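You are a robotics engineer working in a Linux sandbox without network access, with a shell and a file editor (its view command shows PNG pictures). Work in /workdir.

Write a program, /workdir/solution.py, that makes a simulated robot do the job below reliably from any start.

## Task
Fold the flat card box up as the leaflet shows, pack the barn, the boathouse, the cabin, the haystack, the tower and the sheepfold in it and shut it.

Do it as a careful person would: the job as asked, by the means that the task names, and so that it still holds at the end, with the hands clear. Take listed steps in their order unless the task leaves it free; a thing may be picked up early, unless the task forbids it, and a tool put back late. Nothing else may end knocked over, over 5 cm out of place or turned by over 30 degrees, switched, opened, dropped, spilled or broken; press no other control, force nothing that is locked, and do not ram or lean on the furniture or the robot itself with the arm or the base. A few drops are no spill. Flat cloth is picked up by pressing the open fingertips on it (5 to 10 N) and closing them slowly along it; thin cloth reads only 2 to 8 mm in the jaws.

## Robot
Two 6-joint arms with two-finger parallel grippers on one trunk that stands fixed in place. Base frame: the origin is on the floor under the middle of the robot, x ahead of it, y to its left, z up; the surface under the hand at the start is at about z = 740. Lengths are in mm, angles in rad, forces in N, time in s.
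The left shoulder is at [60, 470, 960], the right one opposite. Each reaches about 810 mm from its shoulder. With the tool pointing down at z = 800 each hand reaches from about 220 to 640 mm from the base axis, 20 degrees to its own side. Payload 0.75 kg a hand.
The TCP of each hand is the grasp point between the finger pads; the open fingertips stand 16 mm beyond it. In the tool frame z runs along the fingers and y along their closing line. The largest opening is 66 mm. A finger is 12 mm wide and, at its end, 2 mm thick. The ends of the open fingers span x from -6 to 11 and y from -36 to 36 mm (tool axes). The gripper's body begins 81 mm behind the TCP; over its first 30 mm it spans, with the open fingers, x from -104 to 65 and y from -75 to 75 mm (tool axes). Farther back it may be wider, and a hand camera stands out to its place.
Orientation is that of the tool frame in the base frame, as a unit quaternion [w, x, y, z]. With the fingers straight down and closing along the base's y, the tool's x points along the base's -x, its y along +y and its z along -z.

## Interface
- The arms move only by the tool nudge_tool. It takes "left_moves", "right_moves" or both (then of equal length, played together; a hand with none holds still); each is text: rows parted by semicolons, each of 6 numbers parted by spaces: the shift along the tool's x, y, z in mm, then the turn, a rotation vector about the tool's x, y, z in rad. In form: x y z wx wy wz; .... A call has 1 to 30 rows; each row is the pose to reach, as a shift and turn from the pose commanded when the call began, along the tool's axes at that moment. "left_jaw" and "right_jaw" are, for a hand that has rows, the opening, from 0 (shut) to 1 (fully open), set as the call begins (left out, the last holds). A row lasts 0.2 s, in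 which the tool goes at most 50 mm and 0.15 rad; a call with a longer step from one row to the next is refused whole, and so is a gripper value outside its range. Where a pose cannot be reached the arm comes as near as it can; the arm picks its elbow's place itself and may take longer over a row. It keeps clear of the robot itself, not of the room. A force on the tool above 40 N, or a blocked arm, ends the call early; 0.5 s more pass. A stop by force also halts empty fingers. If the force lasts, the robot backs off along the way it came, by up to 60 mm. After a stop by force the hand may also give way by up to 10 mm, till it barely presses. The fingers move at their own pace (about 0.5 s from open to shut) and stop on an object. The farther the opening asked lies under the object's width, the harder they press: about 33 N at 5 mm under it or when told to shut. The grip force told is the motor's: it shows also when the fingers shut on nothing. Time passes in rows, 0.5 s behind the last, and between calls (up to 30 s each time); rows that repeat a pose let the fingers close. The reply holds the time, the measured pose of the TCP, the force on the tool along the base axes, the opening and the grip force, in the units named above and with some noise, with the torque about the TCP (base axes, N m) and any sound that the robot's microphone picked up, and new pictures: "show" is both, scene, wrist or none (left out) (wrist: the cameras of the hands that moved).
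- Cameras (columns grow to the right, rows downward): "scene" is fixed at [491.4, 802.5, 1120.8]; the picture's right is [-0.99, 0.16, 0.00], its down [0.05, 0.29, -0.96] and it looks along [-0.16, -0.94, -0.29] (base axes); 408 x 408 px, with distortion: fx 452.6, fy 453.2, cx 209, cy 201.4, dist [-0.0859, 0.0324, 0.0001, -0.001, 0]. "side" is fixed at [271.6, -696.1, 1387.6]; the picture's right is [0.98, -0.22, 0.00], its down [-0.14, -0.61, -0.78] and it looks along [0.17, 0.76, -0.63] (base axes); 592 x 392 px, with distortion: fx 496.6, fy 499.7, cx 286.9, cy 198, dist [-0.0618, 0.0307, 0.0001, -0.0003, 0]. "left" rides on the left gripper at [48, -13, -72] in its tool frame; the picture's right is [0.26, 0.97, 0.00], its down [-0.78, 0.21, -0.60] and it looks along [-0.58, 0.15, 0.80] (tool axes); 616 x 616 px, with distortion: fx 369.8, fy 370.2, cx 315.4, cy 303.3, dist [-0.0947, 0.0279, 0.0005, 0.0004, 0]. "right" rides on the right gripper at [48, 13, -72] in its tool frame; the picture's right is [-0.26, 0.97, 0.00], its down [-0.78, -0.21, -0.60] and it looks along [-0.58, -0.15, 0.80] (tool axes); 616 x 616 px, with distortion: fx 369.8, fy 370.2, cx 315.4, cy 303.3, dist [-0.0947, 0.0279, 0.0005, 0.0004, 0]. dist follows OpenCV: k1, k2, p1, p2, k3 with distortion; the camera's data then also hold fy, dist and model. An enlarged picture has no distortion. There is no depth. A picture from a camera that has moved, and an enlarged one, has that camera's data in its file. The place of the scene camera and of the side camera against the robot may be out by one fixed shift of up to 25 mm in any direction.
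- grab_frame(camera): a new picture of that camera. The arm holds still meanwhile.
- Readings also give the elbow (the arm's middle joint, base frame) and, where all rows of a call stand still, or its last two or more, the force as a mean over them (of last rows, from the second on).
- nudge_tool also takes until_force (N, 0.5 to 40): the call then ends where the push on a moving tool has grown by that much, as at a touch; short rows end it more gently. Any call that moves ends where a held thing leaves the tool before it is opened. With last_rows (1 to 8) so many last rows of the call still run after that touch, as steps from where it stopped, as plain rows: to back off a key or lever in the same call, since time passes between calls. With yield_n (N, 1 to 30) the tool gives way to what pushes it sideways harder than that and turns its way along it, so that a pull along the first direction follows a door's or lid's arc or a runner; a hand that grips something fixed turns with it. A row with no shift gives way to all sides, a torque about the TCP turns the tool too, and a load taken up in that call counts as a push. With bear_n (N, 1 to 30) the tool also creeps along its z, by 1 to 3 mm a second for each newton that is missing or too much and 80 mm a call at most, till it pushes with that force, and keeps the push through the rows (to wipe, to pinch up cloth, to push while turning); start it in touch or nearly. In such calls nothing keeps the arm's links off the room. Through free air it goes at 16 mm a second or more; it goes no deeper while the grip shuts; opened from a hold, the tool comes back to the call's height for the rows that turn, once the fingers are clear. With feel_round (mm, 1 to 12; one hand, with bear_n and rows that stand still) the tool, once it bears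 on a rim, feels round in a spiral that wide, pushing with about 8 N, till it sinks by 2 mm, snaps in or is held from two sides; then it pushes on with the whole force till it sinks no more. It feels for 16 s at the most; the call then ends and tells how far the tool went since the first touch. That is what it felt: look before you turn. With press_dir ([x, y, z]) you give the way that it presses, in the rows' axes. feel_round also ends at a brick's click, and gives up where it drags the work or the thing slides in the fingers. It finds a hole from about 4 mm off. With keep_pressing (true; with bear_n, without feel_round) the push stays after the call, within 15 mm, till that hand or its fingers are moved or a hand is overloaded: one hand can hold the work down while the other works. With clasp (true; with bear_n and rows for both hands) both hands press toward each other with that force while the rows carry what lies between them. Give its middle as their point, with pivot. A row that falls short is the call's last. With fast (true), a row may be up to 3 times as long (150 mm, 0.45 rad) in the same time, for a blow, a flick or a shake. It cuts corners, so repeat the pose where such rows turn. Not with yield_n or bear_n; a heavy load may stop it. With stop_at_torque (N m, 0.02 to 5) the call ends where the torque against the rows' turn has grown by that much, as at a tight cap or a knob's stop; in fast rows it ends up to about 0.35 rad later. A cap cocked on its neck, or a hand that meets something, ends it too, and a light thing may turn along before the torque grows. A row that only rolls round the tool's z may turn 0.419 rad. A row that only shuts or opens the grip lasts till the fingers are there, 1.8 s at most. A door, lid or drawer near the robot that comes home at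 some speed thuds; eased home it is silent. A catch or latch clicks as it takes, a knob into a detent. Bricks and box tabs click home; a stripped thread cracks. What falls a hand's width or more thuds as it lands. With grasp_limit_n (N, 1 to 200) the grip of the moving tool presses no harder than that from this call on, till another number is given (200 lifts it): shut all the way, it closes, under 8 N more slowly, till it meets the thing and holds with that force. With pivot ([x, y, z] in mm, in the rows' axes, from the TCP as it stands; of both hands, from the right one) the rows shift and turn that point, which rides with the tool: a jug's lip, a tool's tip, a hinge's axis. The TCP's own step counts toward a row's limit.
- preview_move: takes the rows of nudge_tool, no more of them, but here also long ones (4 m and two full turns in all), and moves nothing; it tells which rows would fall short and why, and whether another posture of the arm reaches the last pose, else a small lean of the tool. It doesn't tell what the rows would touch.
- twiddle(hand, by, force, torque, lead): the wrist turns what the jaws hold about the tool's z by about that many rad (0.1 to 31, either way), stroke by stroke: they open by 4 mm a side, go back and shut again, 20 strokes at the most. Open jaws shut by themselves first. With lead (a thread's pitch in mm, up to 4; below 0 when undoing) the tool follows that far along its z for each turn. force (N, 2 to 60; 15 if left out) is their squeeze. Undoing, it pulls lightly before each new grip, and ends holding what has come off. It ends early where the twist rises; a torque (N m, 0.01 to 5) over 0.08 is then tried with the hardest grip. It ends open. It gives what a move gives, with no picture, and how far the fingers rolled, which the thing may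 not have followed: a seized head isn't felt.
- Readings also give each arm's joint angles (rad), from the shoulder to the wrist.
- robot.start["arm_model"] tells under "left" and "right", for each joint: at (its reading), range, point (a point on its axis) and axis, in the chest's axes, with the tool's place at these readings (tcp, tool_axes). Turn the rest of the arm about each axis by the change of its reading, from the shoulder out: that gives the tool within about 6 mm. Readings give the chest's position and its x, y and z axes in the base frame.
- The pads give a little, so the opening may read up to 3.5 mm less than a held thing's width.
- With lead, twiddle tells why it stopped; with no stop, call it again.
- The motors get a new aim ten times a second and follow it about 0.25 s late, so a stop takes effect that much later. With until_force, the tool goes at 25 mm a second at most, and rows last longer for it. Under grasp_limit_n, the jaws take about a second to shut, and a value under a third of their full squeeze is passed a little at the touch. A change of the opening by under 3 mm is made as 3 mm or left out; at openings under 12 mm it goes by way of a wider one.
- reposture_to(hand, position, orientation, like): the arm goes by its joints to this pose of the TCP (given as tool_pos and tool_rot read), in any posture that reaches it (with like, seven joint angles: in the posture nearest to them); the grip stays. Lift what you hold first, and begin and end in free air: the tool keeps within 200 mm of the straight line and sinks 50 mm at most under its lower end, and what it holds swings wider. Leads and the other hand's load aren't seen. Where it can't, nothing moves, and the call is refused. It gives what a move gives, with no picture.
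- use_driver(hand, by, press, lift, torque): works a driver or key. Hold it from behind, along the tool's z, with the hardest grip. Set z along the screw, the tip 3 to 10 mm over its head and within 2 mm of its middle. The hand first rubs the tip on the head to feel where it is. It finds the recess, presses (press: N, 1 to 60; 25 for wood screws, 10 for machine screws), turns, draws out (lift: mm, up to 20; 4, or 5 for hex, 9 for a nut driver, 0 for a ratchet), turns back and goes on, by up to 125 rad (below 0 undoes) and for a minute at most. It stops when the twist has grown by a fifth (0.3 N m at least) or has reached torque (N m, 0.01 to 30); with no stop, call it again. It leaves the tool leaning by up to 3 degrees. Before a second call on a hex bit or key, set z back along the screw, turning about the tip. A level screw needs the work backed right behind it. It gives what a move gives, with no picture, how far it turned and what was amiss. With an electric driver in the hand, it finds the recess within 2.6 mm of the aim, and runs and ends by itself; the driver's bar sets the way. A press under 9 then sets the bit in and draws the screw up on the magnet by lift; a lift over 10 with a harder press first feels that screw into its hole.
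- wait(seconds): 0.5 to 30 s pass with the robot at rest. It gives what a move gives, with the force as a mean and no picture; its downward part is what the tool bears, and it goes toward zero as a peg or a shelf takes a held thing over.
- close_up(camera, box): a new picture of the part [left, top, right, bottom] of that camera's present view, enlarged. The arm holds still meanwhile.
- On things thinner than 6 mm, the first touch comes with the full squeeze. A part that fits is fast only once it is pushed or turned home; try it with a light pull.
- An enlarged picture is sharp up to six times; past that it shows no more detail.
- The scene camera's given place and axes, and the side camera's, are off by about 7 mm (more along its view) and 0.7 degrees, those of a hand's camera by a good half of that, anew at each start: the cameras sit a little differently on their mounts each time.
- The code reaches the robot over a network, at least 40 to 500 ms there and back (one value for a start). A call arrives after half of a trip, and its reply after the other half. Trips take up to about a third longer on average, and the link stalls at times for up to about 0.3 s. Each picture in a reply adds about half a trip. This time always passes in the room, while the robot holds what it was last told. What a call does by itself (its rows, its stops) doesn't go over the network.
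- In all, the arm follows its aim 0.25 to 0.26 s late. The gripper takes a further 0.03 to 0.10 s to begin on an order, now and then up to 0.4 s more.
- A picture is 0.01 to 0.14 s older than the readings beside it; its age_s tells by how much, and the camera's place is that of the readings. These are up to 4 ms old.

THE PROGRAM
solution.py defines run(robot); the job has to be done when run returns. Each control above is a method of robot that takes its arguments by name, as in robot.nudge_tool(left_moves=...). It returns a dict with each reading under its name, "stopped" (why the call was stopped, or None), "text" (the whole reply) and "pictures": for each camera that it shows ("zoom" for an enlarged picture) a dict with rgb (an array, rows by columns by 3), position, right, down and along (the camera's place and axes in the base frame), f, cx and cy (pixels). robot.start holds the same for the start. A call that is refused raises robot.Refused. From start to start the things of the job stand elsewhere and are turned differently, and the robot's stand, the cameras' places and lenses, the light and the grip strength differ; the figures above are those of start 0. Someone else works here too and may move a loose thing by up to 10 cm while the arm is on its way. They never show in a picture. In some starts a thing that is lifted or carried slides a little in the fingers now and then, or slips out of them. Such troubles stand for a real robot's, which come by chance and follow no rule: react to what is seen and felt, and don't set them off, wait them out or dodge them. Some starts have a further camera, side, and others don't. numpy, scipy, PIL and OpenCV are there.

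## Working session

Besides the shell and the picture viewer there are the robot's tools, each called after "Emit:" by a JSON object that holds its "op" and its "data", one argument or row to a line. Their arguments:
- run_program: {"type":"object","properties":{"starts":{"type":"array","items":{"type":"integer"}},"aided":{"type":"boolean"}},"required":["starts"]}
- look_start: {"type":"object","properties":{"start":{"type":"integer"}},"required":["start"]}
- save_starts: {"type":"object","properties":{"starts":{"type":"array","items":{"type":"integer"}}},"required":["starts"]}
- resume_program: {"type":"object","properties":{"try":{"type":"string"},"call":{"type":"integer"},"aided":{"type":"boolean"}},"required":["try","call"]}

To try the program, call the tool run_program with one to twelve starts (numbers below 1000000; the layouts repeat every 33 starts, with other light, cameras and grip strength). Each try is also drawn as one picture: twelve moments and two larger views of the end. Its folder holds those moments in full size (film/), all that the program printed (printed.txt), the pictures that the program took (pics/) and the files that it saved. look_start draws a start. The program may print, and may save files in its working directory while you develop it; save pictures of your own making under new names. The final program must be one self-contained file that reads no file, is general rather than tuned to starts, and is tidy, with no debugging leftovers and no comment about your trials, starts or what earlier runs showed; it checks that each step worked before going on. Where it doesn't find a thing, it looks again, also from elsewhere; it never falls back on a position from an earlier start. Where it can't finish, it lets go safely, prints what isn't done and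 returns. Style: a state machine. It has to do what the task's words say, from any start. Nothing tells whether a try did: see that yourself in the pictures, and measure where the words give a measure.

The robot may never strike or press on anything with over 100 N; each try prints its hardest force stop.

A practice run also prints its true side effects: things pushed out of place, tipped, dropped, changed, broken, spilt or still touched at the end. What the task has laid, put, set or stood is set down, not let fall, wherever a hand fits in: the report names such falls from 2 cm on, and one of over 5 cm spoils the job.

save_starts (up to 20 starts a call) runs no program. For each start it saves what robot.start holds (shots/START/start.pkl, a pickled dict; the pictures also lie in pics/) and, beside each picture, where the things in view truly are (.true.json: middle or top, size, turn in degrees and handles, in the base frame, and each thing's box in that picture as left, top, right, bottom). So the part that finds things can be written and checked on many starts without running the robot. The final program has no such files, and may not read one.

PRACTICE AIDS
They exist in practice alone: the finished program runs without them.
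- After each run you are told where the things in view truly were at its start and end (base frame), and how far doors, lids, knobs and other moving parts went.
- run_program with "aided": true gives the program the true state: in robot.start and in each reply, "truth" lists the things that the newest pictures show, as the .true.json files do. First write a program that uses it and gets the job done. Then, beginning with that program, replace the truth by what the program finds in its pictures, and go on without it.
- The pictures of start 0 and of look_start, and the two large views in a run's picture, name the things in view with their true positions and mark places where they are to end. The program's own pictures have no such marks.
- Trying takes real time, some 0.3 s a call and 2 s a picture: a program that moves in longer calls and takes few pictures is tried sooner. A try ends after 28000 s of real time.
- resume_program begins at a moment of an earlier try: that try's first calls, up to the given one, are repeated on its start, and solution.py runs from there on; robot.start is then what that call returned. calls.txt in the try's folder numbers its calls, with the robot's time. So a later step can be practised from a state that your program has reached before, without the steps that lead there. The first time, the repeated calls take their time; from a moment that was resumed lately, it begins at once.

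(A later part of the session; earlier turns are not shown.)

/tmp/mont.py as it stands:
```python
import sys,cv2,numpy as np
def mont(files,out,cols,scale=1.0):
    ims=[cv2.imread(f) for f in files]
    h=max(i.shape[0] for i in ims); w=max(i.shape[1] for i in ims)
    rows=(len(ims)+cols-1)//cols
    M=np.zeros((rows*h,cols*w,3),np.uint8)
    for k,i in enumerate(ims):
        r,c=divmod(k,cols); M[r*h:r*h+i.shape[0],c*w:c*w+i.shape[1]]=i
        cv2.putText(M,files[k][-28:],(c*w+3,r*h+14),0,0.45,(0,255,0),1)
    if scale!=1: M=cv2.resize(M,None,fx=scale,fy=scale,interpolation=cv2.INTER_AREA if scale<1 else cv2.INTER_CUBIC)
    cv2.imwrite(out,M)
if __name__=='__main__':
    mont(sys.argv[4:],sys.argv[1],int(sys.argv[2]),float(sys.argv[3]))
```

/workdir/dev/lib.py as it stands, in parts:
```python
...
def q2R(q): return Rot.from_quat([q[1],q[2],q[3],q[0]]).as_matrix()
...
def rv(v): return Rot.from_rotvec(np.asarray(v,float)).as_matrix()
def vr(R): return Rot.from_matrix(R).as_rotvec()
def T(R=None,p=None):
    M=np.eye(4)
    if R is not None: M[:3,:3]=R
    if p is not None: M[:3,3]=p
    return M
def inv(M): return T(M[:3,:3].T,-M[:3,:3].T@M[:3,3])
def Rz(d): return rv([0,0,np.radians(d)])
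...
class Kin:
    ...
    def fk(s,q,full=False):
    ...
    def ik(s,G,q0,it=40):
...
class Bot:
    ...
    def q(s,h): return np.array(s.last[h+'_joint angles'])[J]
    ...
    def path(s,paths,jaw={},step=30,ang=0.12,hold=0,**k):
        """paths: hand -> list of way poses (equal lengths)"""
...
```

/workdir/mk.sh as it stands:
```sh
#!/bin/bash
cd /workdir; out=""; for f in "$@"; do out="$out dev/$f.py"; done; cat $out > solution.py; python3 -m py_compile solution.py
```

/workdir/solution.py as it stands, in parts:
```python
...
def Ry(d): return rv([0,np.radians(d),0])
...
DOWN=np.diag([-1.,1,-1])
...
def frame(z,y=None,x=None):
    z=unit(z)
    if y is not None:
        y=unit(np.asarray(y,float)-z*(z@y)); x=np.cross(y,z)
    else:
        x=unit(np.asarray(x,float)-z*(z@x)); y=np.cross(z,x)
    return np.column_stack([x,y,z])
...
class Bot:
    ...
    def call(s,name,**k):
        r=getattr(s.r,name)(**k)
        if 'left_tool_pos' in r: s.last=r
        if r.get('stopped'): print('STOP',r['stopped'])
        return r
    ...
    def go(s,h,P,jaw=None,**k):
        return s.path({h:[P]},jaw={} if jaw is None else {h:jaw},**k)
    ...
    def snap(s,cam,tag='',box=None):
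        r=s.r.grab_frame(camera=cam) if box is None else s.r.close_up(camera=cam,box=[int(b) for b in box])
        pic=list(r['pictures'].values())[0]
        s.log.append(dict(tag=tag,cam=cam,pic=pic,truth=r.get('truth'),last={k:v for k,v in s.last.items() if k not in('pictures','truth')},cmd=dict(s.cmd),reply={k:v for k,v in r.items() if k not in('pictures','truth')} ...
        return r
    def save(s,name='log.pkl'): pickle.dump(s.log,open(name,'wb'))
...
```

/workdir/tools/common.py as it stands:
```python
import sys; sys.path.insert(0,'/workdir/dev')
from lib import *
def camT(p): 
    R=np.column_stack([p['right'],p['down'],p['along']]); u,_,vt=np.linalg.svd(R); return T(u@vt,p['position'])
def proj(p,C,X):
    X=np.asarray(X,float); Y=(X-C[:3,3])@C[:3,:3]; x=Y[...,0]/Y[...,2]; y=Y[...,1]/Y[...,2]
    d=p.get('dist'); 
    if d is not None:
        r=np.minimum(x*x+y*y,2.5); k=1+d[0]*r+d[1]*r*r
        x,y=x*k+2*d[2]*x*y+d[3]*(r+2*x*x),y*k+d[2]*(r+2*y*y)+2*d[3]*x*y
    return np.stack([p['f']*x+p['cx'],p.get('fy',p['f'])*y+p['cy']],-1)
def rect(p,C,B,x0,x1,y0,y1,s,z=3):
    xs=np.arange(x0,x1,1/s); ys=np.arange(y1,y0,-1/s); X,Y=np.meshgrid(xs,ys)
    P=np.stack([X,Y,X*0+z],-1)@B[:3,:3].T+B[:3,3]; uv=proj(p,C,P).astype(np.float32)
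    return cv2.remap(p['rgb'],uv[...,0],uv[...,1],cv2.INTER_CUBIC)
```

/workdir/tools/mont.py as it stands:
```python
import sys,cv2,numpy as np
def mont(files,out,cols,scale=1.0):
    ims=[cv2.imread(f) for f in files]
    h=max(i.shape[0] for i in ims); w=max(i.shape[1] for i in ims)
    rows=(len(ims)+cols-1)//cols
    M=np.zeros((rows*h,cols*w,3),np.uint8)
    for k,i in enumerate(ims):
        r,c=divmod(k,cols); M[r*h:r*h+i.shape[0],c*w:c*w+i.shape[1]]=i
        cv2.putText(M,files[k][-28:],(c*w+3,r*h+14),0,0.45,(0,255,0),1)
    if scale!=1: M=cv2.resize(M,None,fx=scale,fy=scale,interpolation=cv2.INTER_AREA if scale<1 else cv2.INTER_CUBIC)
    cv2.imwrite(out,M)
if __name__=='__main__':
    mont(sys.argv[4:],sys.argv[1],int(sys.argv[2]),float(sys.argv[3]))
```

View /workdir/v/a.png

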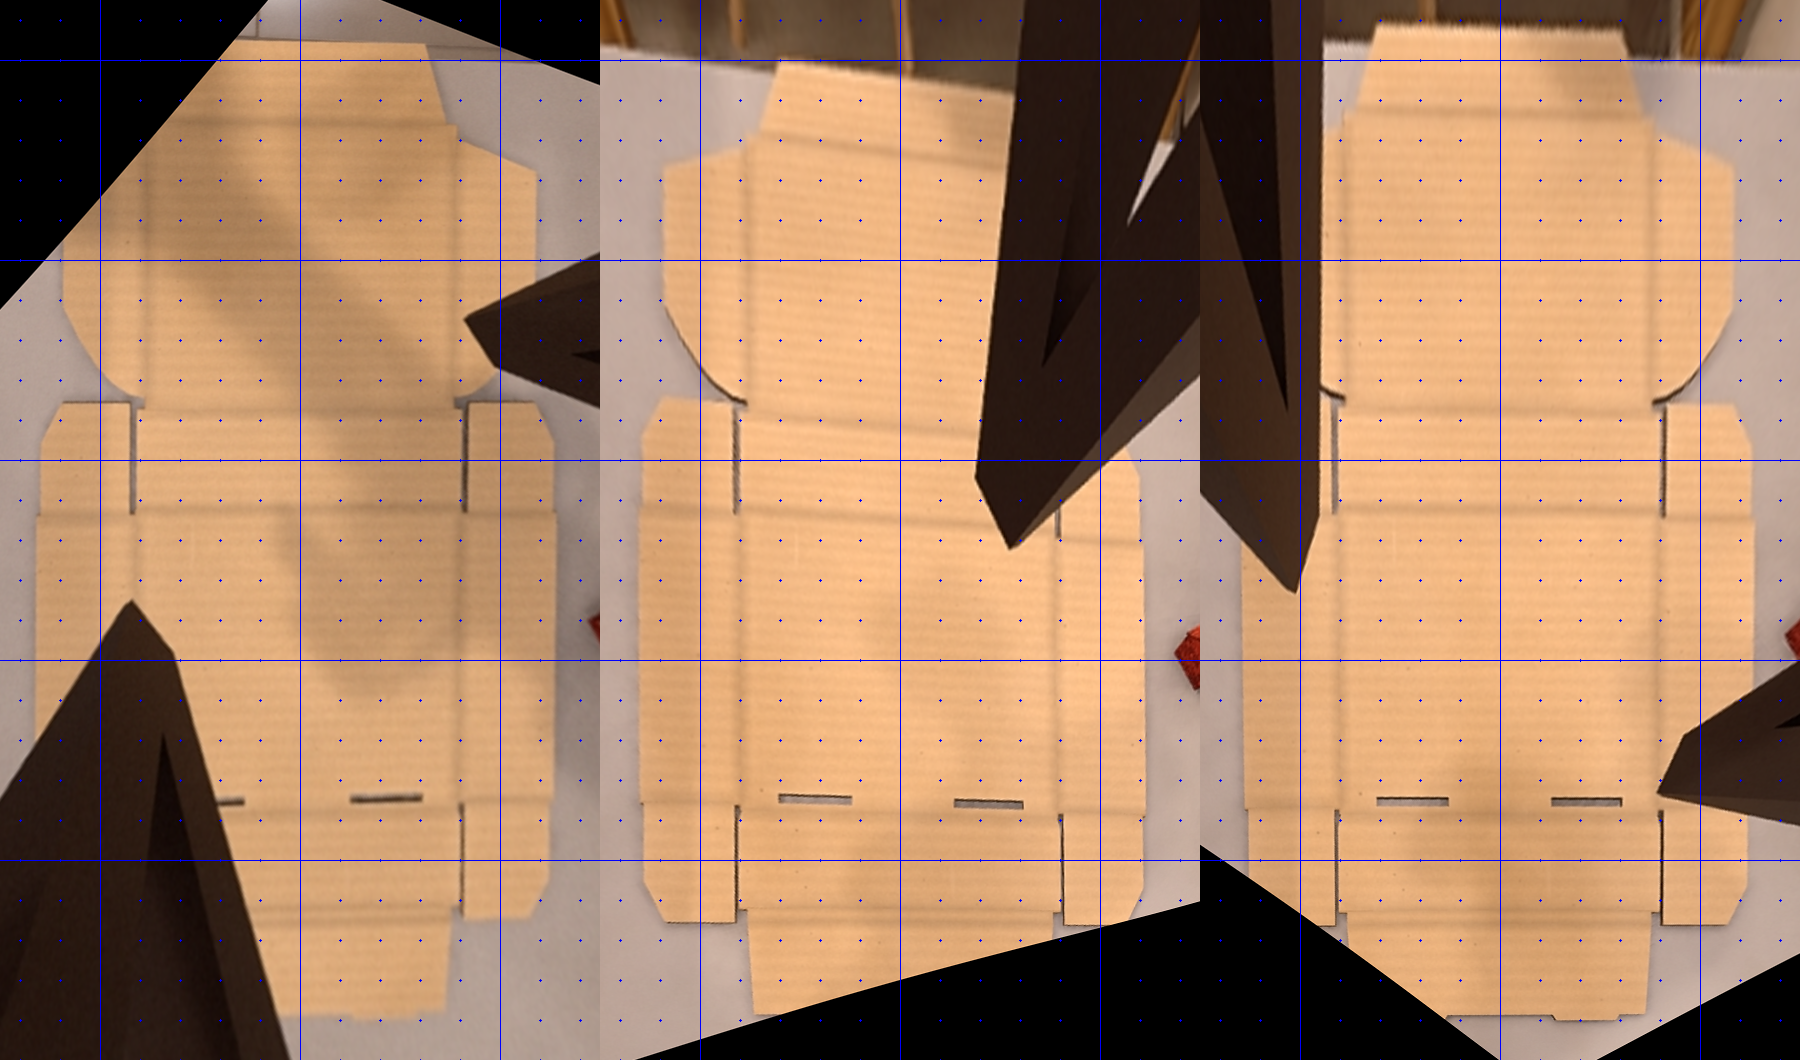

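```bash
cd /workdir; cat > tools/flatfit.py <<'E'
from common import *
from scipy.optimize import least_squares
from scipy.ndimage import map_coordinates
HALF=np.array([(26,-178.5),(28,-181),(59,-181),(61,-178.5),(74,-178.5),(77,-132.4),(77,-125.6),(81.5,-125.6),(81.5,-74),(83,-74),(83,-131),(118,-131),(128,-112),(129,-73.3),(130.5,-73.3),(130.5,73.3),(129,73.3),(129,109),(120,128.5),(85,128.5),(85,74),(81.5,74),(81.5,125.7),(78,125.7),(78,130),(88,133),(99,142),(110,158),(119,176),(119,245),(79,260),(79,268.6),(74,268.6),(63,309)],float)
SLOT=np.array([(26,-72.5),(26,-68),(62,-68),(62,-72.5)],float)
def loops(H=HALF,S=SLOT):
    return [np.vstack([H,(H*[-1,1])[::-1]]),S,(S*[-1,1])[::-1]]
def samples(Ls,step=3,minlen=8):
    P=[];N=[];I=[]
    for k,Lp in enumerate(Ls):
        for i in range(len(Lp)):
            a,b=Lp[i],Lp[(i+1)%len(Lp)]; l=np.linalg.norm(b-a)
            if l<minlen: continue
            n=max(1,int(l/step)); t=(b-a)/l
            for s in (np.arange(n)+.5)/n:
                if min(s,1-s)*l<1.5: continue
                P.append(a+s*(b-a)); N.append([t[1],-t[0]]); I.append((k,i,s))
    return np.array(P),np.array(N),I
def cardness(rgb):
    f=cv2.GaussianBlur(rgb.astype(np.float32),(0,0),0.8); return f[...,0]-f[...,2], f
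def masks(p):
    c,f=cardness(p['rgb']); s=c/(f[...,0]+8); dark=f.max(2)<85
    return s,dark,f
def fit(p,C,B,H=HALF,S=SLOT,coarse=True):
    s,dark,f=masks(p); card=((s>0.33)&~dark&(f[...,1]>0.62*f[...,0])&(s<0.62)).astype(np.uint8)
    big=cv2.morphologyEx(dark.astype(np.uint8),cv2.MORPH_OPEN,np.ones((13,13))); big=cv2.dilate(big,np.ones((9,9)))
    card=cv2.morphologyEx(card,cv2.MORPH_CLOSE,np.ones((7,7)))
    P,N,I=samples(loops(H,S)); W=np.c_[P,np.full(len(P),3)]@B[:3,:3].T+B[:3,3]; WN=np.c_[N,N[:,0]*0]@B[:3,:3].T
    outer=np.array([(i[0]==0) and not(80<abs(q[0])<86 and abs(q[1])<126) for i,q in zip(I,P)])
    h,w=s.shape
    def ok(uv,C): 
        m=(uv[:,0]>3)&(uv[:,0]<w-4)&(uv[:,1]>3)&(uv[:,1]<h-4)&((W-C[:3,3])@C[:3,2]>20)
        m[m]=big[uv[m,1].astype(int),uv[m,0].astype(int)]==0; return m
    if coarse:
        sc=np.where(big>0,0,np.where(card>0,1.,-1.)).astype(np.float32); sc=cv2.GaussianBlur(sc,(0,0),3)
        best=[]
        for a in np.arange(-9,9.1,1.5):
         for b in np.arange(-9,9.1,1.5):
          for c in np.arange(-8,8.1,2):
            C1=C@T(cv2.Rodrigues(np.radians([a,b,c]))[0]); 
            g=lambda X:map_coordinates(sc,proj(p,C1,X)[:,::-1].T,order=0)
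            best.append(((g(W[outer][::3]-7*WN[outer][::3])-g(W[outer][::3]+7*WN[outer][::3])).sum(),a,b,c))
        _,a,b,c=max(best); C=C@T(rv(np.radians([a,b,c])))
    c=f[...,0]-f[...,2]
    for rad in ((20,12,8,5,3,2.5,2.5) if coarse else (3,2.5,2.5)):
        uv=proj(p,C,W); m=ok(uv,C)
        if rad>4: m&=outer
        d=proj(p,C,W+WN*0.5)-uv; t=proj(p,C,W+np.cross(WN,[0,0,1])*0.5)-uv; n=np.c_[t[:,1],-t[:,0]]; n/=np.linalg.norm(n,axis=1)[:,None]; n*=np.sign((n*d).sum(1))[:,None]
        o=np.arange(-rad-1,rad+1.01,0.5); Q=uv[m,None]+n[m,None]*o[None,:,None]
        v=map_coordinates(c,[Q[...,1],Q[...,0]],order=1,mode='nearest'); g=v[:,:-4]-v[:,4:]; k=g[:,1:-1].argmax(1)+1; r=np.arange(len(k))
        g0,g1,g2=g[r,k-1],g[r,k],g[r,k+1]; off=o[k+2]+0.5*np.clip(0.5*(g0-g2)/np.minimum(g0-2*g1+g2,-1e-6),-1,1)
        good=g1>12; idx=np.where(m)[0][good]; tg=uv[idx]+n[idx]*off[good,None]
        facing=((C[:3,3]-W[idx])*WN[idx]).sum(1)/np.abs(C[2,3]-743)
        wt=np.where(facing>0.15,0.3,1)
        fn=lambda x:((proj(p,C@T(rv(x[:3]/300),x[3:]),W[idx])-tg)*n[idx]).sum(1)*wt
        sol=least_squares(fn,np.zeros(6),loss='cauchy',f_scale=max(0.5,rad/6)); C=C@T(rv(sol.x[:3]/300),sol.x[3:])
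    return C,dict(I=[I[i] for i in idx],tg=tg,n=n[idx],wt=wt,res=sol.fun,W=W[idx],J=sol.jac)
E
cat > /tmp/r.py <<'E'
import sys; sys.path.insert(0,'/workdir/tools')
from flatfit import *
L=pickle.load(open('runs/007_start19/log.pkl','rb'))
B=T(Rz(1.7),[369,-51,740])
Cs=[];D=[]
for i,l in enumerate(L):
    p=l['pic']; C,d=fit(p,camT(p),B); Cs.append(C); D.append(d)
    E=inv(camT(p))@C; print(i,l['cam'],len(d['res']),'%.2f'%np.median(np.abs(d['res'])),np.degrees(vr(E[:3,:3])),E[:3,3])
pickle.dump((Cs,D),open('/tmp/cs.pkl','wb'))
E
time python3 /tmp/r.py
```

```text
0 left 420 0.21 [-3.4 -0.6 -1.7] [-2.7  0.6 -0.9]
1 left 321 0.20 [-1.2  1.2 -3.8] [-0.8  3.6 -4.2]
2 left 456 0.22 [-3.6 -0.2 -1.8] [-2.5  2.7 -3.2]
3 left 442 0.16 [-2.9 -0.7 -2.9] [-1.2  5.1 -4. ]
4 left 452 0.17 [-0.3 -2.5 -3.2] [-2.   5.5 -5.3]
5 left 414 0.29 [ 1.  -2.8 -2.8] [-0.1  5.4 -6.4]
6 left 295 0.25 [-0.3  0.8 -4.1] [-3.3  1.9 -4.6]
7 left 291 0.24 [ 1.   0.1 -3.9] [ 0.1  4.7 -2.4]
8 left 348 0.23 [-3.4  0.8 -2.4] [-0.6  4.9 -4.4]
9 left 184 0.13 [ 0.6 -0.8 -4. ] [ 1.6  2.1 -4.3]
10 left 321 0.25 [-2.2 -0.7 -3.2] [-0.6  2.1 -3.9]
11 left 325 0.23 [-0.1 -0.3 -4.3] [-2.3  4.5 -4.7]
12 left 345 0.20 [-3.5 -0.3 -2.1] [-1.7  2.1 -4.1]
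13 left 363 0.20 [ 1.3 -2.9 -2.7] [ 1.9  5.  -4.5]
14 right 344 0.23 [-4.2  0.2  2. ] [  4.  -12.   -0.8]
15 right 271 0.18 [-2.6  4.1  1.6] [ -3.6 -13.6   0.2]
16 right 502 0.39 [-1.9  2.9  2.7] [  2.4 -12.7   3.8]
17 right 432 0.28 [-2.8  3.4  1.8] [  2.4 -12.1   4.2]
18 right 401 0.28 [-0.6  1.7  3.5] [-0.3 -6.1  1. ]
19 right 348 0.27 [-1.9  2.4  3.2] [  3.2 -15.8   3.2]
20 right 294 0.25 [0.9 3.1 3. ] [-4.7 -2.6  1.7]
21 right 350 0.27 [-5.   0.3  0.6] [  8.5 -11.1  -1.7]
22 right 470 0.30 [-2.1  2.   3.3] [ 2.1 -5.2  2.3]
23 right 308 0.22 [-1.   2.3  3.7] [-6.4 -1.7 -1.4]
24 right 293 0.27 [-3.   1.9  2.9] [  3.2 -14.   -0.8]
25 right 463 0.27 [-4.2  1.9  1.7] [ 2.2 -8.9  3.1]
26 right 415 0.31 [-4.   0.6  2.5] [  4.9 -13.    0.7]
27 right 353 0.32 [1.4 3.1 3.7] [-7.2  0.4  4.2]
real	0m8.847s
user	0m8.676s
sys	0m0.228s
```

```bash
cd /workdir; cat > /tmp/ba.py <<'E'
import sys; sys.path.insert(0,'/workdir/tools')
from flatfit import *
from scipy.sparse import lil_matrix
L=pickle.load(open('runs/007_start19/log.pkl','rb'))
B=T(Rz(1.7),[369,-51,740]); Cs,D=pickle.load(open('/tmp/cs.pkl','rb'))
H=HALF.copy();S=SLOT.copy(); nh=len(H)
for it in range(3):
    def un(x): return H+x[:2*nh].reshape(-1,2),S+x[2*nh:2*nh+8].reshape(-1,2)
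    n0=2*nh+8
    pre=[]
    for d in D:
        base=np.cumsum([0,2*nh,4]); sz=[2*nh,4,4]
        pre.append((np.array([base[k]+i for k,i,s in d['I']]),np.array([base[k]+(i+1)%sz[k] for k,i,s in d['I']]),np.array([s for k,i,s in d['I']])))
    def f(x):
        h,s=un(x); V=np.vstack(loops(h,s)); out=[x[:n0]*0.3]
        out.append(30*np.array([h[14,0]-130.5,h[15,0]-130.5,h[-1,1]+h[1,1]-(309-180.8),0.3*(h[-1,1]-309)]))
        for j,(d,(a,b,t)) in enumerate(zip(D,pre)):
            P=V[a]*(1-t[:,None])+V[b]*t[:,None]; W=np.c_[P,np.full(len(P),3)]@B[:3,:3].T+B[:3,3]; y=x[n0+6*j:n0+6*j+6]
            out.append(((proj(L[j]['pic'],Cs[j]@T(cv2.Rodrigues(y[:3]/300)[0],y[3:]),W)-d['tg'])*d['n']).sum(1)*d['wt'])
        return np.concatenate(out)
    x0=np.zeros(n0+6*len(D)); sp=lil_matrix((len(f(x0)),len(x0))); sp[:,:n0]=1; r=n0+4
    for j,d in enumerate(D): sp[r:r+len(d['wt']),n0+6*j:n0+6*j+6]=1; r+=len(d['wt'])
    sol=least_squares(f,x0,jac_sparsity=sp,loss='soft_l1',f_scale=0.4,max_nfev=12); H,S=un(sol.x)
    for j in range(len(D)):
        y=sol.x[n0+6*j:n0+6*j+6]; Cs[j],D[j]=fit(L[j]['pic'],Cs[j]@T(rv(y[:3]/300),y[3:]),B,H,S,False)
    print(np.mean([np.median(np.abs(d['res'])) for d in D]))
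print(np.round(H,1).tolist(),np.round(S,1).tolist())
pickle.dump((Cs,D,H,S),open('/tmp/cs2.pkl','wb'))
acc=0;ws=0
for l,C in zip(L,Cs):
    p=l['pic']; s,dark,f=masks(p); big=cv2.dilate(cv2.morphologyEx(dark.astype(np.uint8),cv2.MORPH_OPEN,np.ones((13,13))),np.ones((9,9)))
    im=rect(p,C,B,-140,140,-190,320,3).astype(float); m=rect(dict(p,rgb=(1-big)*255),C,B,-140,140,-190,320,3)>250
    X,Y=np.meshgrid(np.arange(-140,140,1/3),np.arange(320,-190,-1/3)); c=(inv(B)@C)[:3,3]; d=np.sqrt((X-c[0])**2+(Y-c[1])**2+c[2]**2)
    w=m*(c[2]/d**2*200)**6; acc=acc+im*w[...,None]; ws=ws+w
im=(acc/(ws[...,None]+1e-12)).astype(np.uint8).copy()
for Lp in loops(H,S):
    for v in Lp: cv2.circle(im,(int(3*(v[0]+140)),int(3*(320-v[1]))),2,(0,0,255),-1)
cv2.imwrite('v/a.png',cv2.rotate(im[...,::-1],cv2.ROTATE_90_CLOCKWISE))
E
time python3 /tmp/ba.py
```

```text
0.08604096177138813
0.07652511110896874
0.07677432358660184
[[26.0, -179.0], [28.1, -182.0], [59.1, -182.1], [61.0, -179.2], [75.9, -179.0], [78.7, -132.3], [77.0, -125.6], [82.9, -125.6], [82.2, -74.2], [84.8, -73.9], [84.9, -132.8], [118.6, -132.8], [128.6, -112.7], [128.5, -73.4], [130.5, -73.6], [130.5, 73.4], [128.6, 73.3], [128.6, 110.2], [118.5, 130.2], [84.7, 130.2], [84.7, 74.0], [81.4, 73.8], [81.4, 125.6], [78.0, 125.7], [77.5, 132.4], [87.1, 134.8], [98.1, 144.0], [108.8, 159.3], [118.0, 177.5], [118.0, 246.7], [78.4, 262.4], [77.7, 268.6], [72.7, 268.3], [60.5, 310.2]] [[26.1, -72.0], [26.1, -67.3], [62.2, -67.3], [62.1, -72.0]]
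real	0m22.853s
user	0m28.167s
sys	0m1.129s
```

View /workdir/v/a.png

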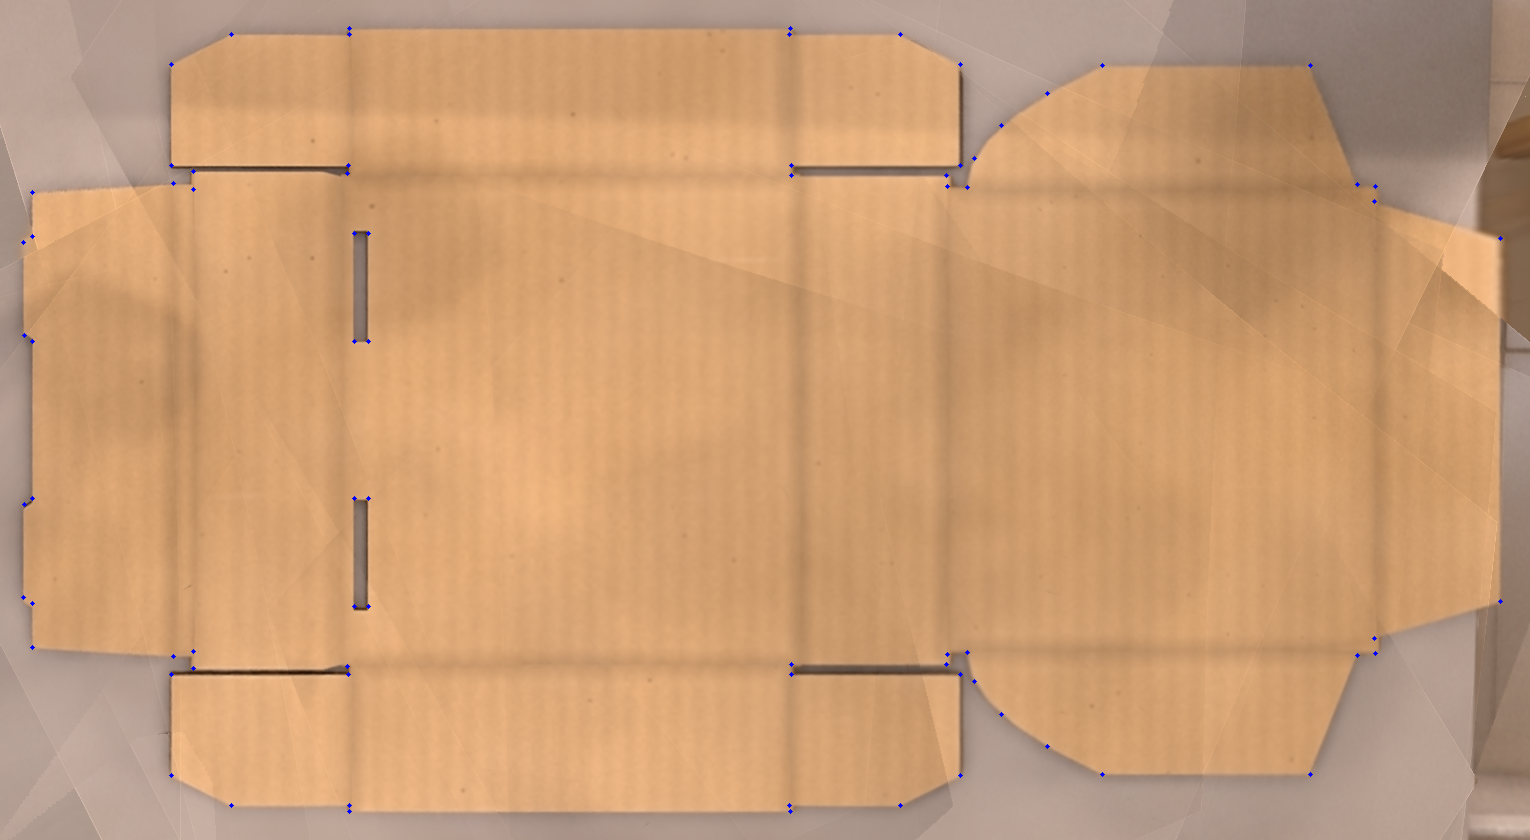

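```bash
cd /workdir; cat > /tmp/ke.py <<'E'
import sys; sys.path.insert(0,'/workdir/tools')
from flatfit import *
L=pickle.load(open('runs/007_start19/log.pkl','rb')); st=pickle.load(open('shots/19/start.pkl','rb'))
B=T(Rz(1.7),[369,-51,740]); Cs,D,H,S=pickle.load(open('/tmp/cs2.pkl','rb'))
np.set_printoptions(precision=2)
for h in('left','right'):
    K=Kin(st['arm_model'][h],np.array(st['chest position'])); ii=[i for i,l in enumerate(L) if l['cam']==h]
    data=[]
    for i in ii:
        l=L[i]; q=np.array(l['last'][h+'_joint angles'])[J]; A=T(q2R(l['last'][h+'_tool_rot']),l['last'][h+'_tool_pos']); X=inv(A)@camT(l['pic'])
        Am,Jm,pt=K.fk(q,True); qc,_=K.ik(l['cmd'][h],q)
        # gravity moments
        m=[(pt[2]*.5+pt[1]*.5,0.8,2),(pt[3],0.8,3),(A[:3,3]-130*A[:3,2],0.9,6)]
        tau=np.array([sum(np.cross(c-pt[j],[0,0,-9.8*w/1000])@Jm[3:,j] for c,w,n in m if j<n) for j in range(6)])
        data.append((q,X,Cs[i],Am,camT(l['pic']),tau,qc-q))
    print(h,X[:3,3]); 
    for mode in(0,1,2):
        def f(x):
            o=[]
            for q,X,C,Am,C0,tau,lag in data:
                dq=x[:6]/57.3+(x[12:18]*tau/57.3 if mode==1 else 0)+(x[12:18]*np.sign(lag)/57.3 if mode==2 else 0)
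                P=K.fk(q+dq)@inv(Am)@C0@T(rv(x[6:9]/57.3),x[9:12]); E=inv(P)@C
                o.append(np.r_[np.degrees(vr(E[:3,:3]))*4,E[:3,3]])
            return np.r_[np.ravel(o),x[:6]*.1,x[6:9]*1,x[9:12]*.2,x[12:]*.1]
        s=least_squares(f,np.zeros(18),loss='soft_l1'); r=s.fun[:6*len(data)].reshape(-1,6)/[4,4,4,1,1,1]
        print(mode,'dq',s.x[:6],'cam',s.x[6:12],'k',s.x[12:],'\n  rms',np.sqrt((r**2).mean(0)))
        if mode==0: print(np.c_[r,[np.degrees(d[0]) for d in data],[d[5][3:] for d in data]])
E
time python3 /tmp/ke.py
```

```text
left [ 47.61 -13.71 -72.16]
0 dq [-1.36 -1.28  1.44  3.97 -1.19 -0.6 ] cam [-0.08 -0.03 -0.01 -0.52  0.13 -0.86] k [0. 0. 0. 0. 0. 0.] 
  rms [0.05 0.09 0.06 1.1  1.12 0.51]
[[  0.03   0.16   0.02  -1.1    0.52   0.82  54.37  33.69  68.12 -11.12  86.29 -72.71   0.12  -0.09   0.  ]
 [  0.01  -0.08  -0.1   -0.24   2.11   0.35  53.    14.21 109.32   1.2   32.6  -19.19  -0.     0.25   0.  ]
 [ -0.02   0.03   0.08  -0.14  -0.82   0.33  41.83  32.89  72.02  11.    81.82 -68.41  -0.11  -0.07   0.  ]
 [  0.    -0.07   0.03   1.82   0.58  -0.85  32.31  19.31  86.8   17.88  72.88 -48.82  -0.17   0.     0.  ]
 [  0.07  -0.02  -0.04   1.36   0.79  -0.3   46.29  25.38  73.22   8.31  88.81  -8.31  -0.08  -0.08  -0.  ]
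 [  0.03   0.01   0.04   1.87  -1.21   0.65  46.93  42.11  53.4   12.49  95.51  10.71  -0.13  -0.12  -0.  ]
 [ -0.04  -0.03  -0.03  -0.32   1.42   0.03  52.08  16.1  109.21 -10.03  40.39   2.69   0.06   0.15   0.  ]
 [ -0.08  -0.1   -0.04   0.28  -0.77  -1.1   61.59  32.77  77.29  -6.59  51.62  29.68   0.06   0.19   0.  ]
 [ -0.03  -0.1    0.05  -0.25  -1.02  -0.13  41.08  34.72  75.52  27.27  63.03 -66.18  -0.24   0.04   0.  ]
 [  0.01   0.12  -0.02  -0.82   0.39   0.05  54.72  27.62  89.21  -5.9   53.97  21.43   0.05   0.1    0.  ]
 [ -0.1    0.11   0.06  -1.52  -0.79  -0.45  55.41  36.73  63.83   1.49  69.9  -41.48  -0.02   0.1   -0.  ]
 [  0.09  -0.09  -0.07   0.3    1.87   0.04  49.39  16.1  102.67   1.78  52.02  -0.52  -0.01   0.1   -0.  ]
 [ -0.03   0.05   0.09  -1.36  -1.34   0.16  49.22  38.27  59.42  13.41  81.02 -63.31  -0.14   0.01  -0.  ]
 [  0.05   0.03  -0.08   1.34  -0.42   0.06  51.51  36.33  55.    -1.49  95.91  11.8    0.02  -0.08  -0.  ]]
1 dq [-1.37 -1.62 -0.35  4.02 -1.16 -0.63] cam [-0.08 -0.    0.01 -0.44  0.08 -0.56] k [0.   0.03 0.46 0.5  0.14 0.06] 
  rms [0.12 0.11 0.07 0.99 0.73 0.44]
2 dq [-1.39 -1.37  1.45  3.99 -1.17 -0.63] cam [-0.05 -0.02  0.01 -0.59 -0.01 -0.51] k [ 0.01  0.02 -0.12  0.03 -0.07 -0.01] 
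  rms [0.11 0.08 0.08 1.04 0.65 0.56]
right [ 48.17  12.87 -71.85]
0 dq [-2.25 -0.25  0.3   4.73  0.91 -2.84] cam [-0.32 -0.05 -0.2   3.65 -2.1   5.81] k [0. 0. 0. 0. 0. 0.] 
  rms [0.09 0.1  0.11 0.6  0.45 0.35]
[[ -0.08   0.11   0.04  -0.4    0.19   0.34  46.93  29.39  84.11   6.3   57.98 -94.42  -0.05   0.09  -0.  ]
 [  0.08  -0.17  -0.11   1.19   0.15   0.37  58.1   55.29  34.61  -4.3   94.19 -50.71   0.04  -0.04   0.  ]
 [ -0.15  -0.14  -0.15  -0.17  -0.36  -0.12  57.41  25.78  78.09 -14.61  74.71 -48.7    0.15   0.01  -0.  ]
 [  0.03  -0.15  -0.15   0.27  -0.45  -0.07  58.61  23.61  74.89  -9.51  85.03 -58.21   0.1   -0.04  -0.  ]
 [ -0.05   0.12   0.11  -0.42  -0.34  -0.32  52.43  14.9   92.3    2.52  61.31 -25.38  -0.02   0.12   0.  ]
 [ -0.19  -0.1   -0.14   0.25  -0.62  -0.18  60.5   25.21  88.52 -19.71  60.39 -52.2    0.17   0.05  -0.  ]
 [  0.11  -0.01   0.07   0.24   0.64   0.49  41.48  24.18  82.62   9.22  72.42   7.28  -0.1    0.01   0.  ]
 [  0.02   0.06   0.08   0.27   0.83   0.84  49.62  37.87  60.79   7.51  78.21 -97.69  -0.08   0.04   0.  ]
 [  0.11   0.11   0.16  -1.2    0.51  -0.15  40.79  12.89 101.87  13.69  63.43 -37.47  -0.12   0.01   0.  ]
 [  0.12   0.12   0.13   0.72   0.16   0.03  45.89  31.91  79.01  14.61  59.99 -27.22  -0.13   0.09  -0.  ]
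 [ -0.    -0.03  -0.09   0.49  -0.4   -0.39  58.38  29.91  85.43  -6.82  61.31 -68.3    0.06   0.04  -0.  ]
 [ -0.02   0.02   0.01  -0.81  -0.24  -0.21  43.77  12.09  92.19   3.09  74.2  -79.98  -0.03   0.02  -0.  ]
 [ -0.03   0.04  -0.03   0.05  -0.38  -0.39  51.8   19.31  95.8    0.11  56.72 -84.63  -0.     0.09  -0.  ]
 [  0.01  -0.01   0.03  -0.44   0.39   0.12  47.33  23.89  94.6    3.38  62.28  -1.09  -0.03  -0.01   0.  ]]
1 dq [-2.25 -0.2   0.16  4.73  0.86 -2.84] cam [-0.33 -0.06 -0.21  3.67 -1.88  5.61] k [ 0.   -0.    0.04 -0.87  0.57 -0.04] 
  rms [0.12 0.08 0.05 0.66 0.41 0.3 ]
2 dq [-2.26 -0.18  0.24  4.81  0.9  -2.84] cam [-0.31 -0.06 -0.21  3.83 -2.14  5.47] k [ 0.05 -0.01 -0.01 -0.07 -0.02  0.02] 
  rms [0.09 0.1  0.1  0.42 0.42 0.32]
real	0m4.740s
user	0m4.787s
sys	0m0.066s
```

```bash
cd /workdir
cat > dev/e2.py <<'E'
def run(robot):
    b=Bot(robot); rec=[]
    b.go('left',T(DOWN,[330,300,1020]))
    side=robot.start['pictures']['side']; print(side['position'],side['along'])
    h='right'; K=b.kin[h]
    # friction: slow small moves in joint space
    rng=np.random.default_rng(2)
    for h,sg in (('right',-1),('left',1)):
      K=b.kin[h]
      for P in (T(Rz(-50*sg)@DOWN,[330,sg*200,830]),T(Rz(-50*sg)@Ry(-35)@DOWN,[400,-sg*30,830])):
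        b.go(h,P); q0,_=K.ik(P,b.q(h)); q=q0.copy()
        for i in range(12):
            d=rng.choice([-1,1],6)*np.radians([1.5,3,2.5,3,3,3]) if i%2==0 else -d
            q=q+d; r=b.go(h,K.fk(q),step=8 if i<8 else 30)
            qa=b.q(h); f1=np.r_[r[h+'_ft_force'],r[h+'_torque']]
            r=b.call('wait',seconds=2) if i%4==0 else r
            rec.append((h,q,d,qa,b.q(h),f1))
            print(h,np.sign(d),np.round(np.degrees(qa-q),2).tolist(),np.round(np.degrees(b.q(h)-qa),2).tolist() if i%4==0 else '')
      b.go(h,T(DOWN,[330,sg*330,1020]))
    pickle.dump(rec,open('rec.pkl','wb'))
    # look at the right gripper with the left camera
    Rl=frame([0,-1,-0.75],x=[0,0,1]); 
    Rl=frame([0.15,-0.6,-0.8],x=[0,1,0])
    b.go('left',T(Rl,[330,150,930])); b.go('left',T(Rl,[330,150,930]))
    for k,(yaw,jaw) in enumerate(((0,1),(0,0),(45,0),(90,0),(90,1),(135,0.3),(180,0))):
        b.go('right',T(Rz(yaw)@DOWN,[330,-90,900]),jaw=jaw,hold=3)
        b.snap('left'); b.snap('left',box=[200,130,460,390])
    b.save()
E
./mk.sh lib e2
```

```text
(no output)
```

Emit:
{"op": "run_program", "data": {
  "starts": [19],
  "aided": true
}}

```text
start 19: the program ran to its end; ended at 165 s after 90 calls; force stops 0; side effects: none; picture: runs/008_start19/film.png
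truly, at the start (base frame, mm): flat card box middle [369.0, -51.0, 741.0], turned 2.0 degrees; barn middle [539.0, -30.0, 752.0], turned 32.0 degrees; flat card box inside top [369.0, -49.0, 743.0], turned 2.0 degrees; boathouse middle [575.0, 189.0, 752.0], turned -65.0 degrees; cabin middle [493.0, -312.0, 751.0], turned 58.0 degrees; haystack middle [578.0, 82.0, 752.0], turned -3.0 degrees; tower middle [577.0, -117.0, 751.0], turned 35.0 degrees; sheepfold middle [568.0, 28.0, 748.0], turned -149.0 degrees; flat card box wall top middle [373.0, -180.0, 741.0], turned to -0.0 degrees (shut 90.0, open 0.0); flat card box front wall middle [372.0, -152.0, 741.0], turned to -0.0 degrees (shut 90.0, open 0.0); flat card box inner wall middle [373.0, -208.0, 741.0], turned to 0.0 degrees (shut 90.0, open 0.0); flat card box right front ear middle [478.0, -150.0, 741.0], turned to -0.0 degrees (shut 90.0, open 0.0); flat card box left front ear middle [266.0, -156.0, 741.0], turned to -0.0 degrees (shut 90.0, open 0.0); flat card box lid middle [363.0, 146.0, 741.0], turned to 0.0 degrees (shut 90.0, open 0.0); flat card box left lid wing middle [267.0, 147.0, 741.0], turned to 0.0 degrees (shut 90.0, open 0.0); flat card box back wall middle [366.0, 50.0, 741.0], turned to -0.0 degrees (shut 90.0, open 0.0)
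truly, at the end (base frame, mm): flat card box middle [369.0, -51.0, 741.0], turned 2.0 degrees; barn middle [539.0, -30.0, 752.0], turned 32.0 degrees; flat card box inside top [369.0, -49.0, 743.0], turned 2.0 degrees; boathouse middle [575.0, 189.0, 752.0], turned -65.0 degrees; cabin middle [493.0, -312.0, 751.0], turned 58.0 degrees; haystack middle [578.0, 82.0, 752.0], turned -3.0 degrees; tower middle [577.0, -117.0, 751.0], turned 35.0 degrees; sheepfold middle [568.0, 28.0, 748.0], turned -149.0 degrees; flat card box front wall middle [372.0, -152.0, 741.0], turned to -0.0 degrees (shut 90.0, open 0.0); flat card box left side middle [263.0, -54.0, 741.0], turned to -0.0 degrees (shut 90.0, open 0.0); flat card box left front ear middle [266.0, -156.0, 741.0], turned to -0.0 degrees (shut 90.0, open 0.0); flat card box wall top middle [373.0, -180.0, 741.0], turned to -0.0 degrees (shut 90.0, open 0.0); flat card box lid middle [363.0, 146.0, 741.0], turned to 0.0 degrees (shut 90.0, open 0.0); flat card box inner wall middle [373.0, -208.0, 741.0], turned to 0.0 degrees (shut 90.0, open 0.0); flat card box left lid wing middle [267.0, 147.0, 741.0], turned to 0.0 degrees (shut 90.0, open 0.0); flat card box lid flap middle [361.0, 238.0, 741.0], turned to 0.0 degrees (shut 90.0, open 0.0)
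truly, parts that move: flat card box wall top turns from 90 (shut) to 0 (open) degrees: -0 at the start, -0 to -0 on the way, -0 at the end; flat card box front wall turns from 90 (shut) to 0 (open) degrees: -0 at the start, -0 to -0 on the way, -0 at the end; flat card box inner wall turns from 90 (shut) to 0 (open) degrees: 0 at the start, 0 to 0 on the way, 0 at the end; flat card box right front ear turns from 90 (shut) to 0 (open) degrees: -0 at the start, -0 to -0 on the way, -0 at the end; flat card box left front ear turns from 90 (shut) to 0 (open) degrees: -0 at the start, -0 to -0 on the way, -0 at the end; flat card box lid turns from 90 (shut) to 0 (open) degrees: 0 at the start, 0 to 0 on the way, 0 at the end; flat card box left lid wing turns from 90 (shut) to 0 (open) degrees: 0 at the start, 0 to 0 on the way, 0 at the end; flat card box back wall turns from 90 (shut) to 0 (open) degrees: -0 at the start, -0 to -0 on the way, -0 at the end
0.06, 0.11, 0.0, -0.11, 0.0]
right [-1.  1. -1. -1.  1.  1.] [0.06, -0.78, 0.71, -0.19, -0.33, -0.08] 
right [ 1.  1.  1. -1. -1. -1.] [-0.24, -0.69, -0.47, -0.23, 0.6, 0.52] 
right [-1. -1. -1.  1.  1.  1.] [0.18, 1.91, 0.48, -0.88, -0.22, 0.32] 
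right [ 1. -1. -1.  1.  1.  1.] [-0.01, 2.05, 0.29, -0.73, 0.16, 0.02] [0.0, -0.11, -0.11, 0.0, 0.11, 0.11]
right [-1.  1.  1. -1. -1. -1.] [0.18, -0.67, -0.49, -0.48, 0.47, 0.55] 
right [-1.  1.  1.  1. -1. -1.] [0.19, -0.69, -0.3, -1.13, 0.2, 1.03] 
right [ 1. -1. -1. -1.  1.  1.] [0.0, 2.03, 0.42, -0.59, -0.05, 0.67] 
left [ 1.  1.  1.  1. -1.  1.] [-0.06, -0.91, -0.56, -0.08, 0.38, -0.44] [0.11, 0.06, 0.17, 0.0, -0.11, 0.11]
left [-1. -1. -1. -1.  1. -1.] [0.12, 1.18, 0.45, 0.4, -0.33, 0.26] 
left [-1. -1. -1.  1. -1.  1.] [0.01, 1.26, 0.43, 0.09, 0.15, -0.04] 
left [ 1.  1.  1. -1.  1. -1.] [-0.05, -0.94, -0.24, 0.52, -0.45, 0.09] 
left [-1.  1. -1. -1. -1.  1.] [0.3, -0.91, 0.66, 0.19, 0.03, -0.21] [-0.06, 0.0, -0.11, 0.0, 0.0, 0.0]
left [ 1. -1.  1.  1.  1. -1.] [-0.05, 1.29, -0.47, -0.11, -0.33, 0.38] 
left [ 1. -1.  1.  1. -1. -1.] [-0.06, 1.26, -0.45, 0.09, 0.26, 0.29] 
left [-1.  1. -1. -1.  1.  1.] [0.23, -0.71, 0.45, 0.29, -0.33, -0.02] 
left [-1. -1.  1. -1.  1.  1.] [0.24, 1.48, -0.56, 0.48, -0.47, -0.44] [-0.11, -0.23, 0.17, -0.06, 0.11, 0.11]
left [ 1.  1. -1.  1. -1. -1.] [0.0, -0.66, 0.22, -0.17, 0.47, 0.38] 
left [ 1. -1. -1.  1. -1.  1.] [-0.06, 1.48, 0.03, -0.08, 0.66, -0.33] 
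left [-1.  1.  1. -1.  1. -1.] [0.12, -0.66, -0.75, 0.52, -0.04, -0.14] 
left [-1. -1.  1.  1.  1.  1.] [0.08, 1.96, -0.47, 0.18, -0.26, -0.43] [0.0, -0.23, 0.11, -0.52, 0.4, 0.8]
left [ 1.  1. -1. -1. -1. -1.] [-0.1, -0.53, 0.25, 0.37, 0.73, -0.06] 
left [-1.  1.  1. -1. -1. -1.] [0.08, -0.66, -0.36, 0.11, 0.01, -0.15] 
left [ 1. -1. -1.  1.  1.  1.] [-0.1, 2.16, 0.02, 0.2, 0.22, -0.23] 
left [ 1. -1. -1. -1.  1.  1.] [-0.23, 1.96, 0.34, 0.57, 0.02, -0.65] [0.0, -0.11, -0.11, 0.0, 0.0, 0.0]
left [-1.  1.  1.  1. -1. -1.] [0.18, -0.64, -0.38, -0.32, -0.01, 0.17] 
left [-1. -1. -1. -1.  1.  1.] [0.19, 1.96, 0.46, -0.12, -0.09, 0.43] 
left [ 1.  1.  1.  1. -1. -1.] [-0.1, -0.64, -0.55, -0.03, 0.33, 0.17] 
left [-1. -1. -1. -1.  1. -1.] [0.08, 2.07, 0.34, 0.39, -0.09, -0.04] [0.0, -0.11, -0.29, 0.0, 0.11, 0.0]
left [ 1.  1.  1.  1. -1.  1.] [-0.22, -0.76, -0.44, -0.14, 0.5, -0.52] 
left [ 1.  1.  1.  1. -1.  1.] [-0.23, -0.72, -0.24, -0.51, 0.24, 0.15] 
left [-1. -1. -1. -1.  1. -1.] [0.3, 1.88, 0.65, -0.2, -0.07, 0.45]
```

```bash
cd /workdir; cat > /tmp/fr.py <<'E'
import sys; sys.path.insert(0,'/workdir/tools')
from common import *
np.set_printoptions(precision=2)
rec=pickle.load(open('runs/008_start19/rec.pkl','rb')); st=pickle.load(open('shots/19/start.pkl','rb'))
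for h in('right','left'):
  K=Kin(st['arm_model'][h],np.array(st['chest position'])); R=[r for r in rec if r[0]==h]
  for part in(R[:12],R[12:]):
    e=np.array([np.degrees(r[3]-r[1]) for r in part]); s=np.array([np.sign(r[2]) for r in part])
    print(h,'q',np.degrees(part[0][1]),'\n  lag+',np.array([e[s[:,j]>0,j].mean() for j in range(6)]),'lag-',np.array([e[s[:,j]<0,j].mean() for j in range(6)]),'sd',np.array([e[s[:,j]<0,j].std() for j in range(6)]))
  tau=np.array([K.fk(r[3],True)[1].T@np.r_[r[5][:3]/1000,r[5][3:]] for r in R]); e=np.array([r[3]-r[1] for r in R])
  for j in range(6): c=np.polyfit(e[:,j],tau[:,j],1); print(j,c,np.corrcoef(e[:,j],tau[:,j])[0,1].round(2),tau[:,j].min().round(2),tau[:,j].max().round(2))
E
python3 /tmp/fr.py; python3 tools/mont.py v/a.png 4 0.75 $(ls runs/008_start19/pics/*zoom.png) $(ls runs/008_start19/pics/*left.png | tail -1)
```

```text
right q [ 46.49  15.98 108.99  -3.    46.58  -2.05] 
  lag+ [-0.14 -0.91 -0.41 -0.18 -0.24 -0.11] lag- [0.2  1.25 0.39 0.11 0.39 0.16] sd [0.08 0.12 0.14 0.14 0.22 0.12]
right q [ 55.62  36.57  80.1  -13.29  20.43  12.26] 
  lag+ [-0.12 -0.72 -0.47 -0.83 -0.1   0.32] lag- [ 0.14  2.04  0.33 -0.38  0.62  0.55] sd [0.06 0.06 0.24 0.15 0.24 0.23]
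0 [19.91  0.09] 0.32 -0.24 0.49
1 [28.56 -0.03] 0.76 -1.14 1.99
2 [108.3    0.09] 0.87 -1.45 1.4
3 [0.1  0.01] 0.01 -0.08 0.1
4 [25.34 -0.11] 0.37 -0.94 0.76
5 [ 0.21 -0.  ] 0.06 -0.04 0.03
left q [ 46.47  21.93 114.06   3.    46.55  -2.08] 
  lag+ [-0.05 -0.8  -0.51 -0.04 -0.33 -0.25] lag- [0.17 1.32 0.37 0.4  0.33 0.21] sd [0.1  0.12 0.2  0.12 0.21 0.18]
left q [55.61 36.55 85.16 -7.28 26.39 18.24] 
  lag+ [-0.16 -0.66 -0.41 -0.1  -0.05 -0.21] lag- [0.15 2.   0.35 0.19 0.3  0.09] sd [0.08 0.09 0.19 0.28 0.26 0.2 ]
0 [-13.57   0.  ] -0.16 -0.47 0.53
1 [30.88  0.01] 0.75 -0.97 1.85
2 [110.03   0.17] 0.85 -1.8 1.5
3 [-0.23 -0.  ] -0.02 -0.12 0.09
4 [35.43 -0.05] 0.42 -1.03 0.91
5 [ 0.6 -0. ] 0.12 -0.06 0.06
```

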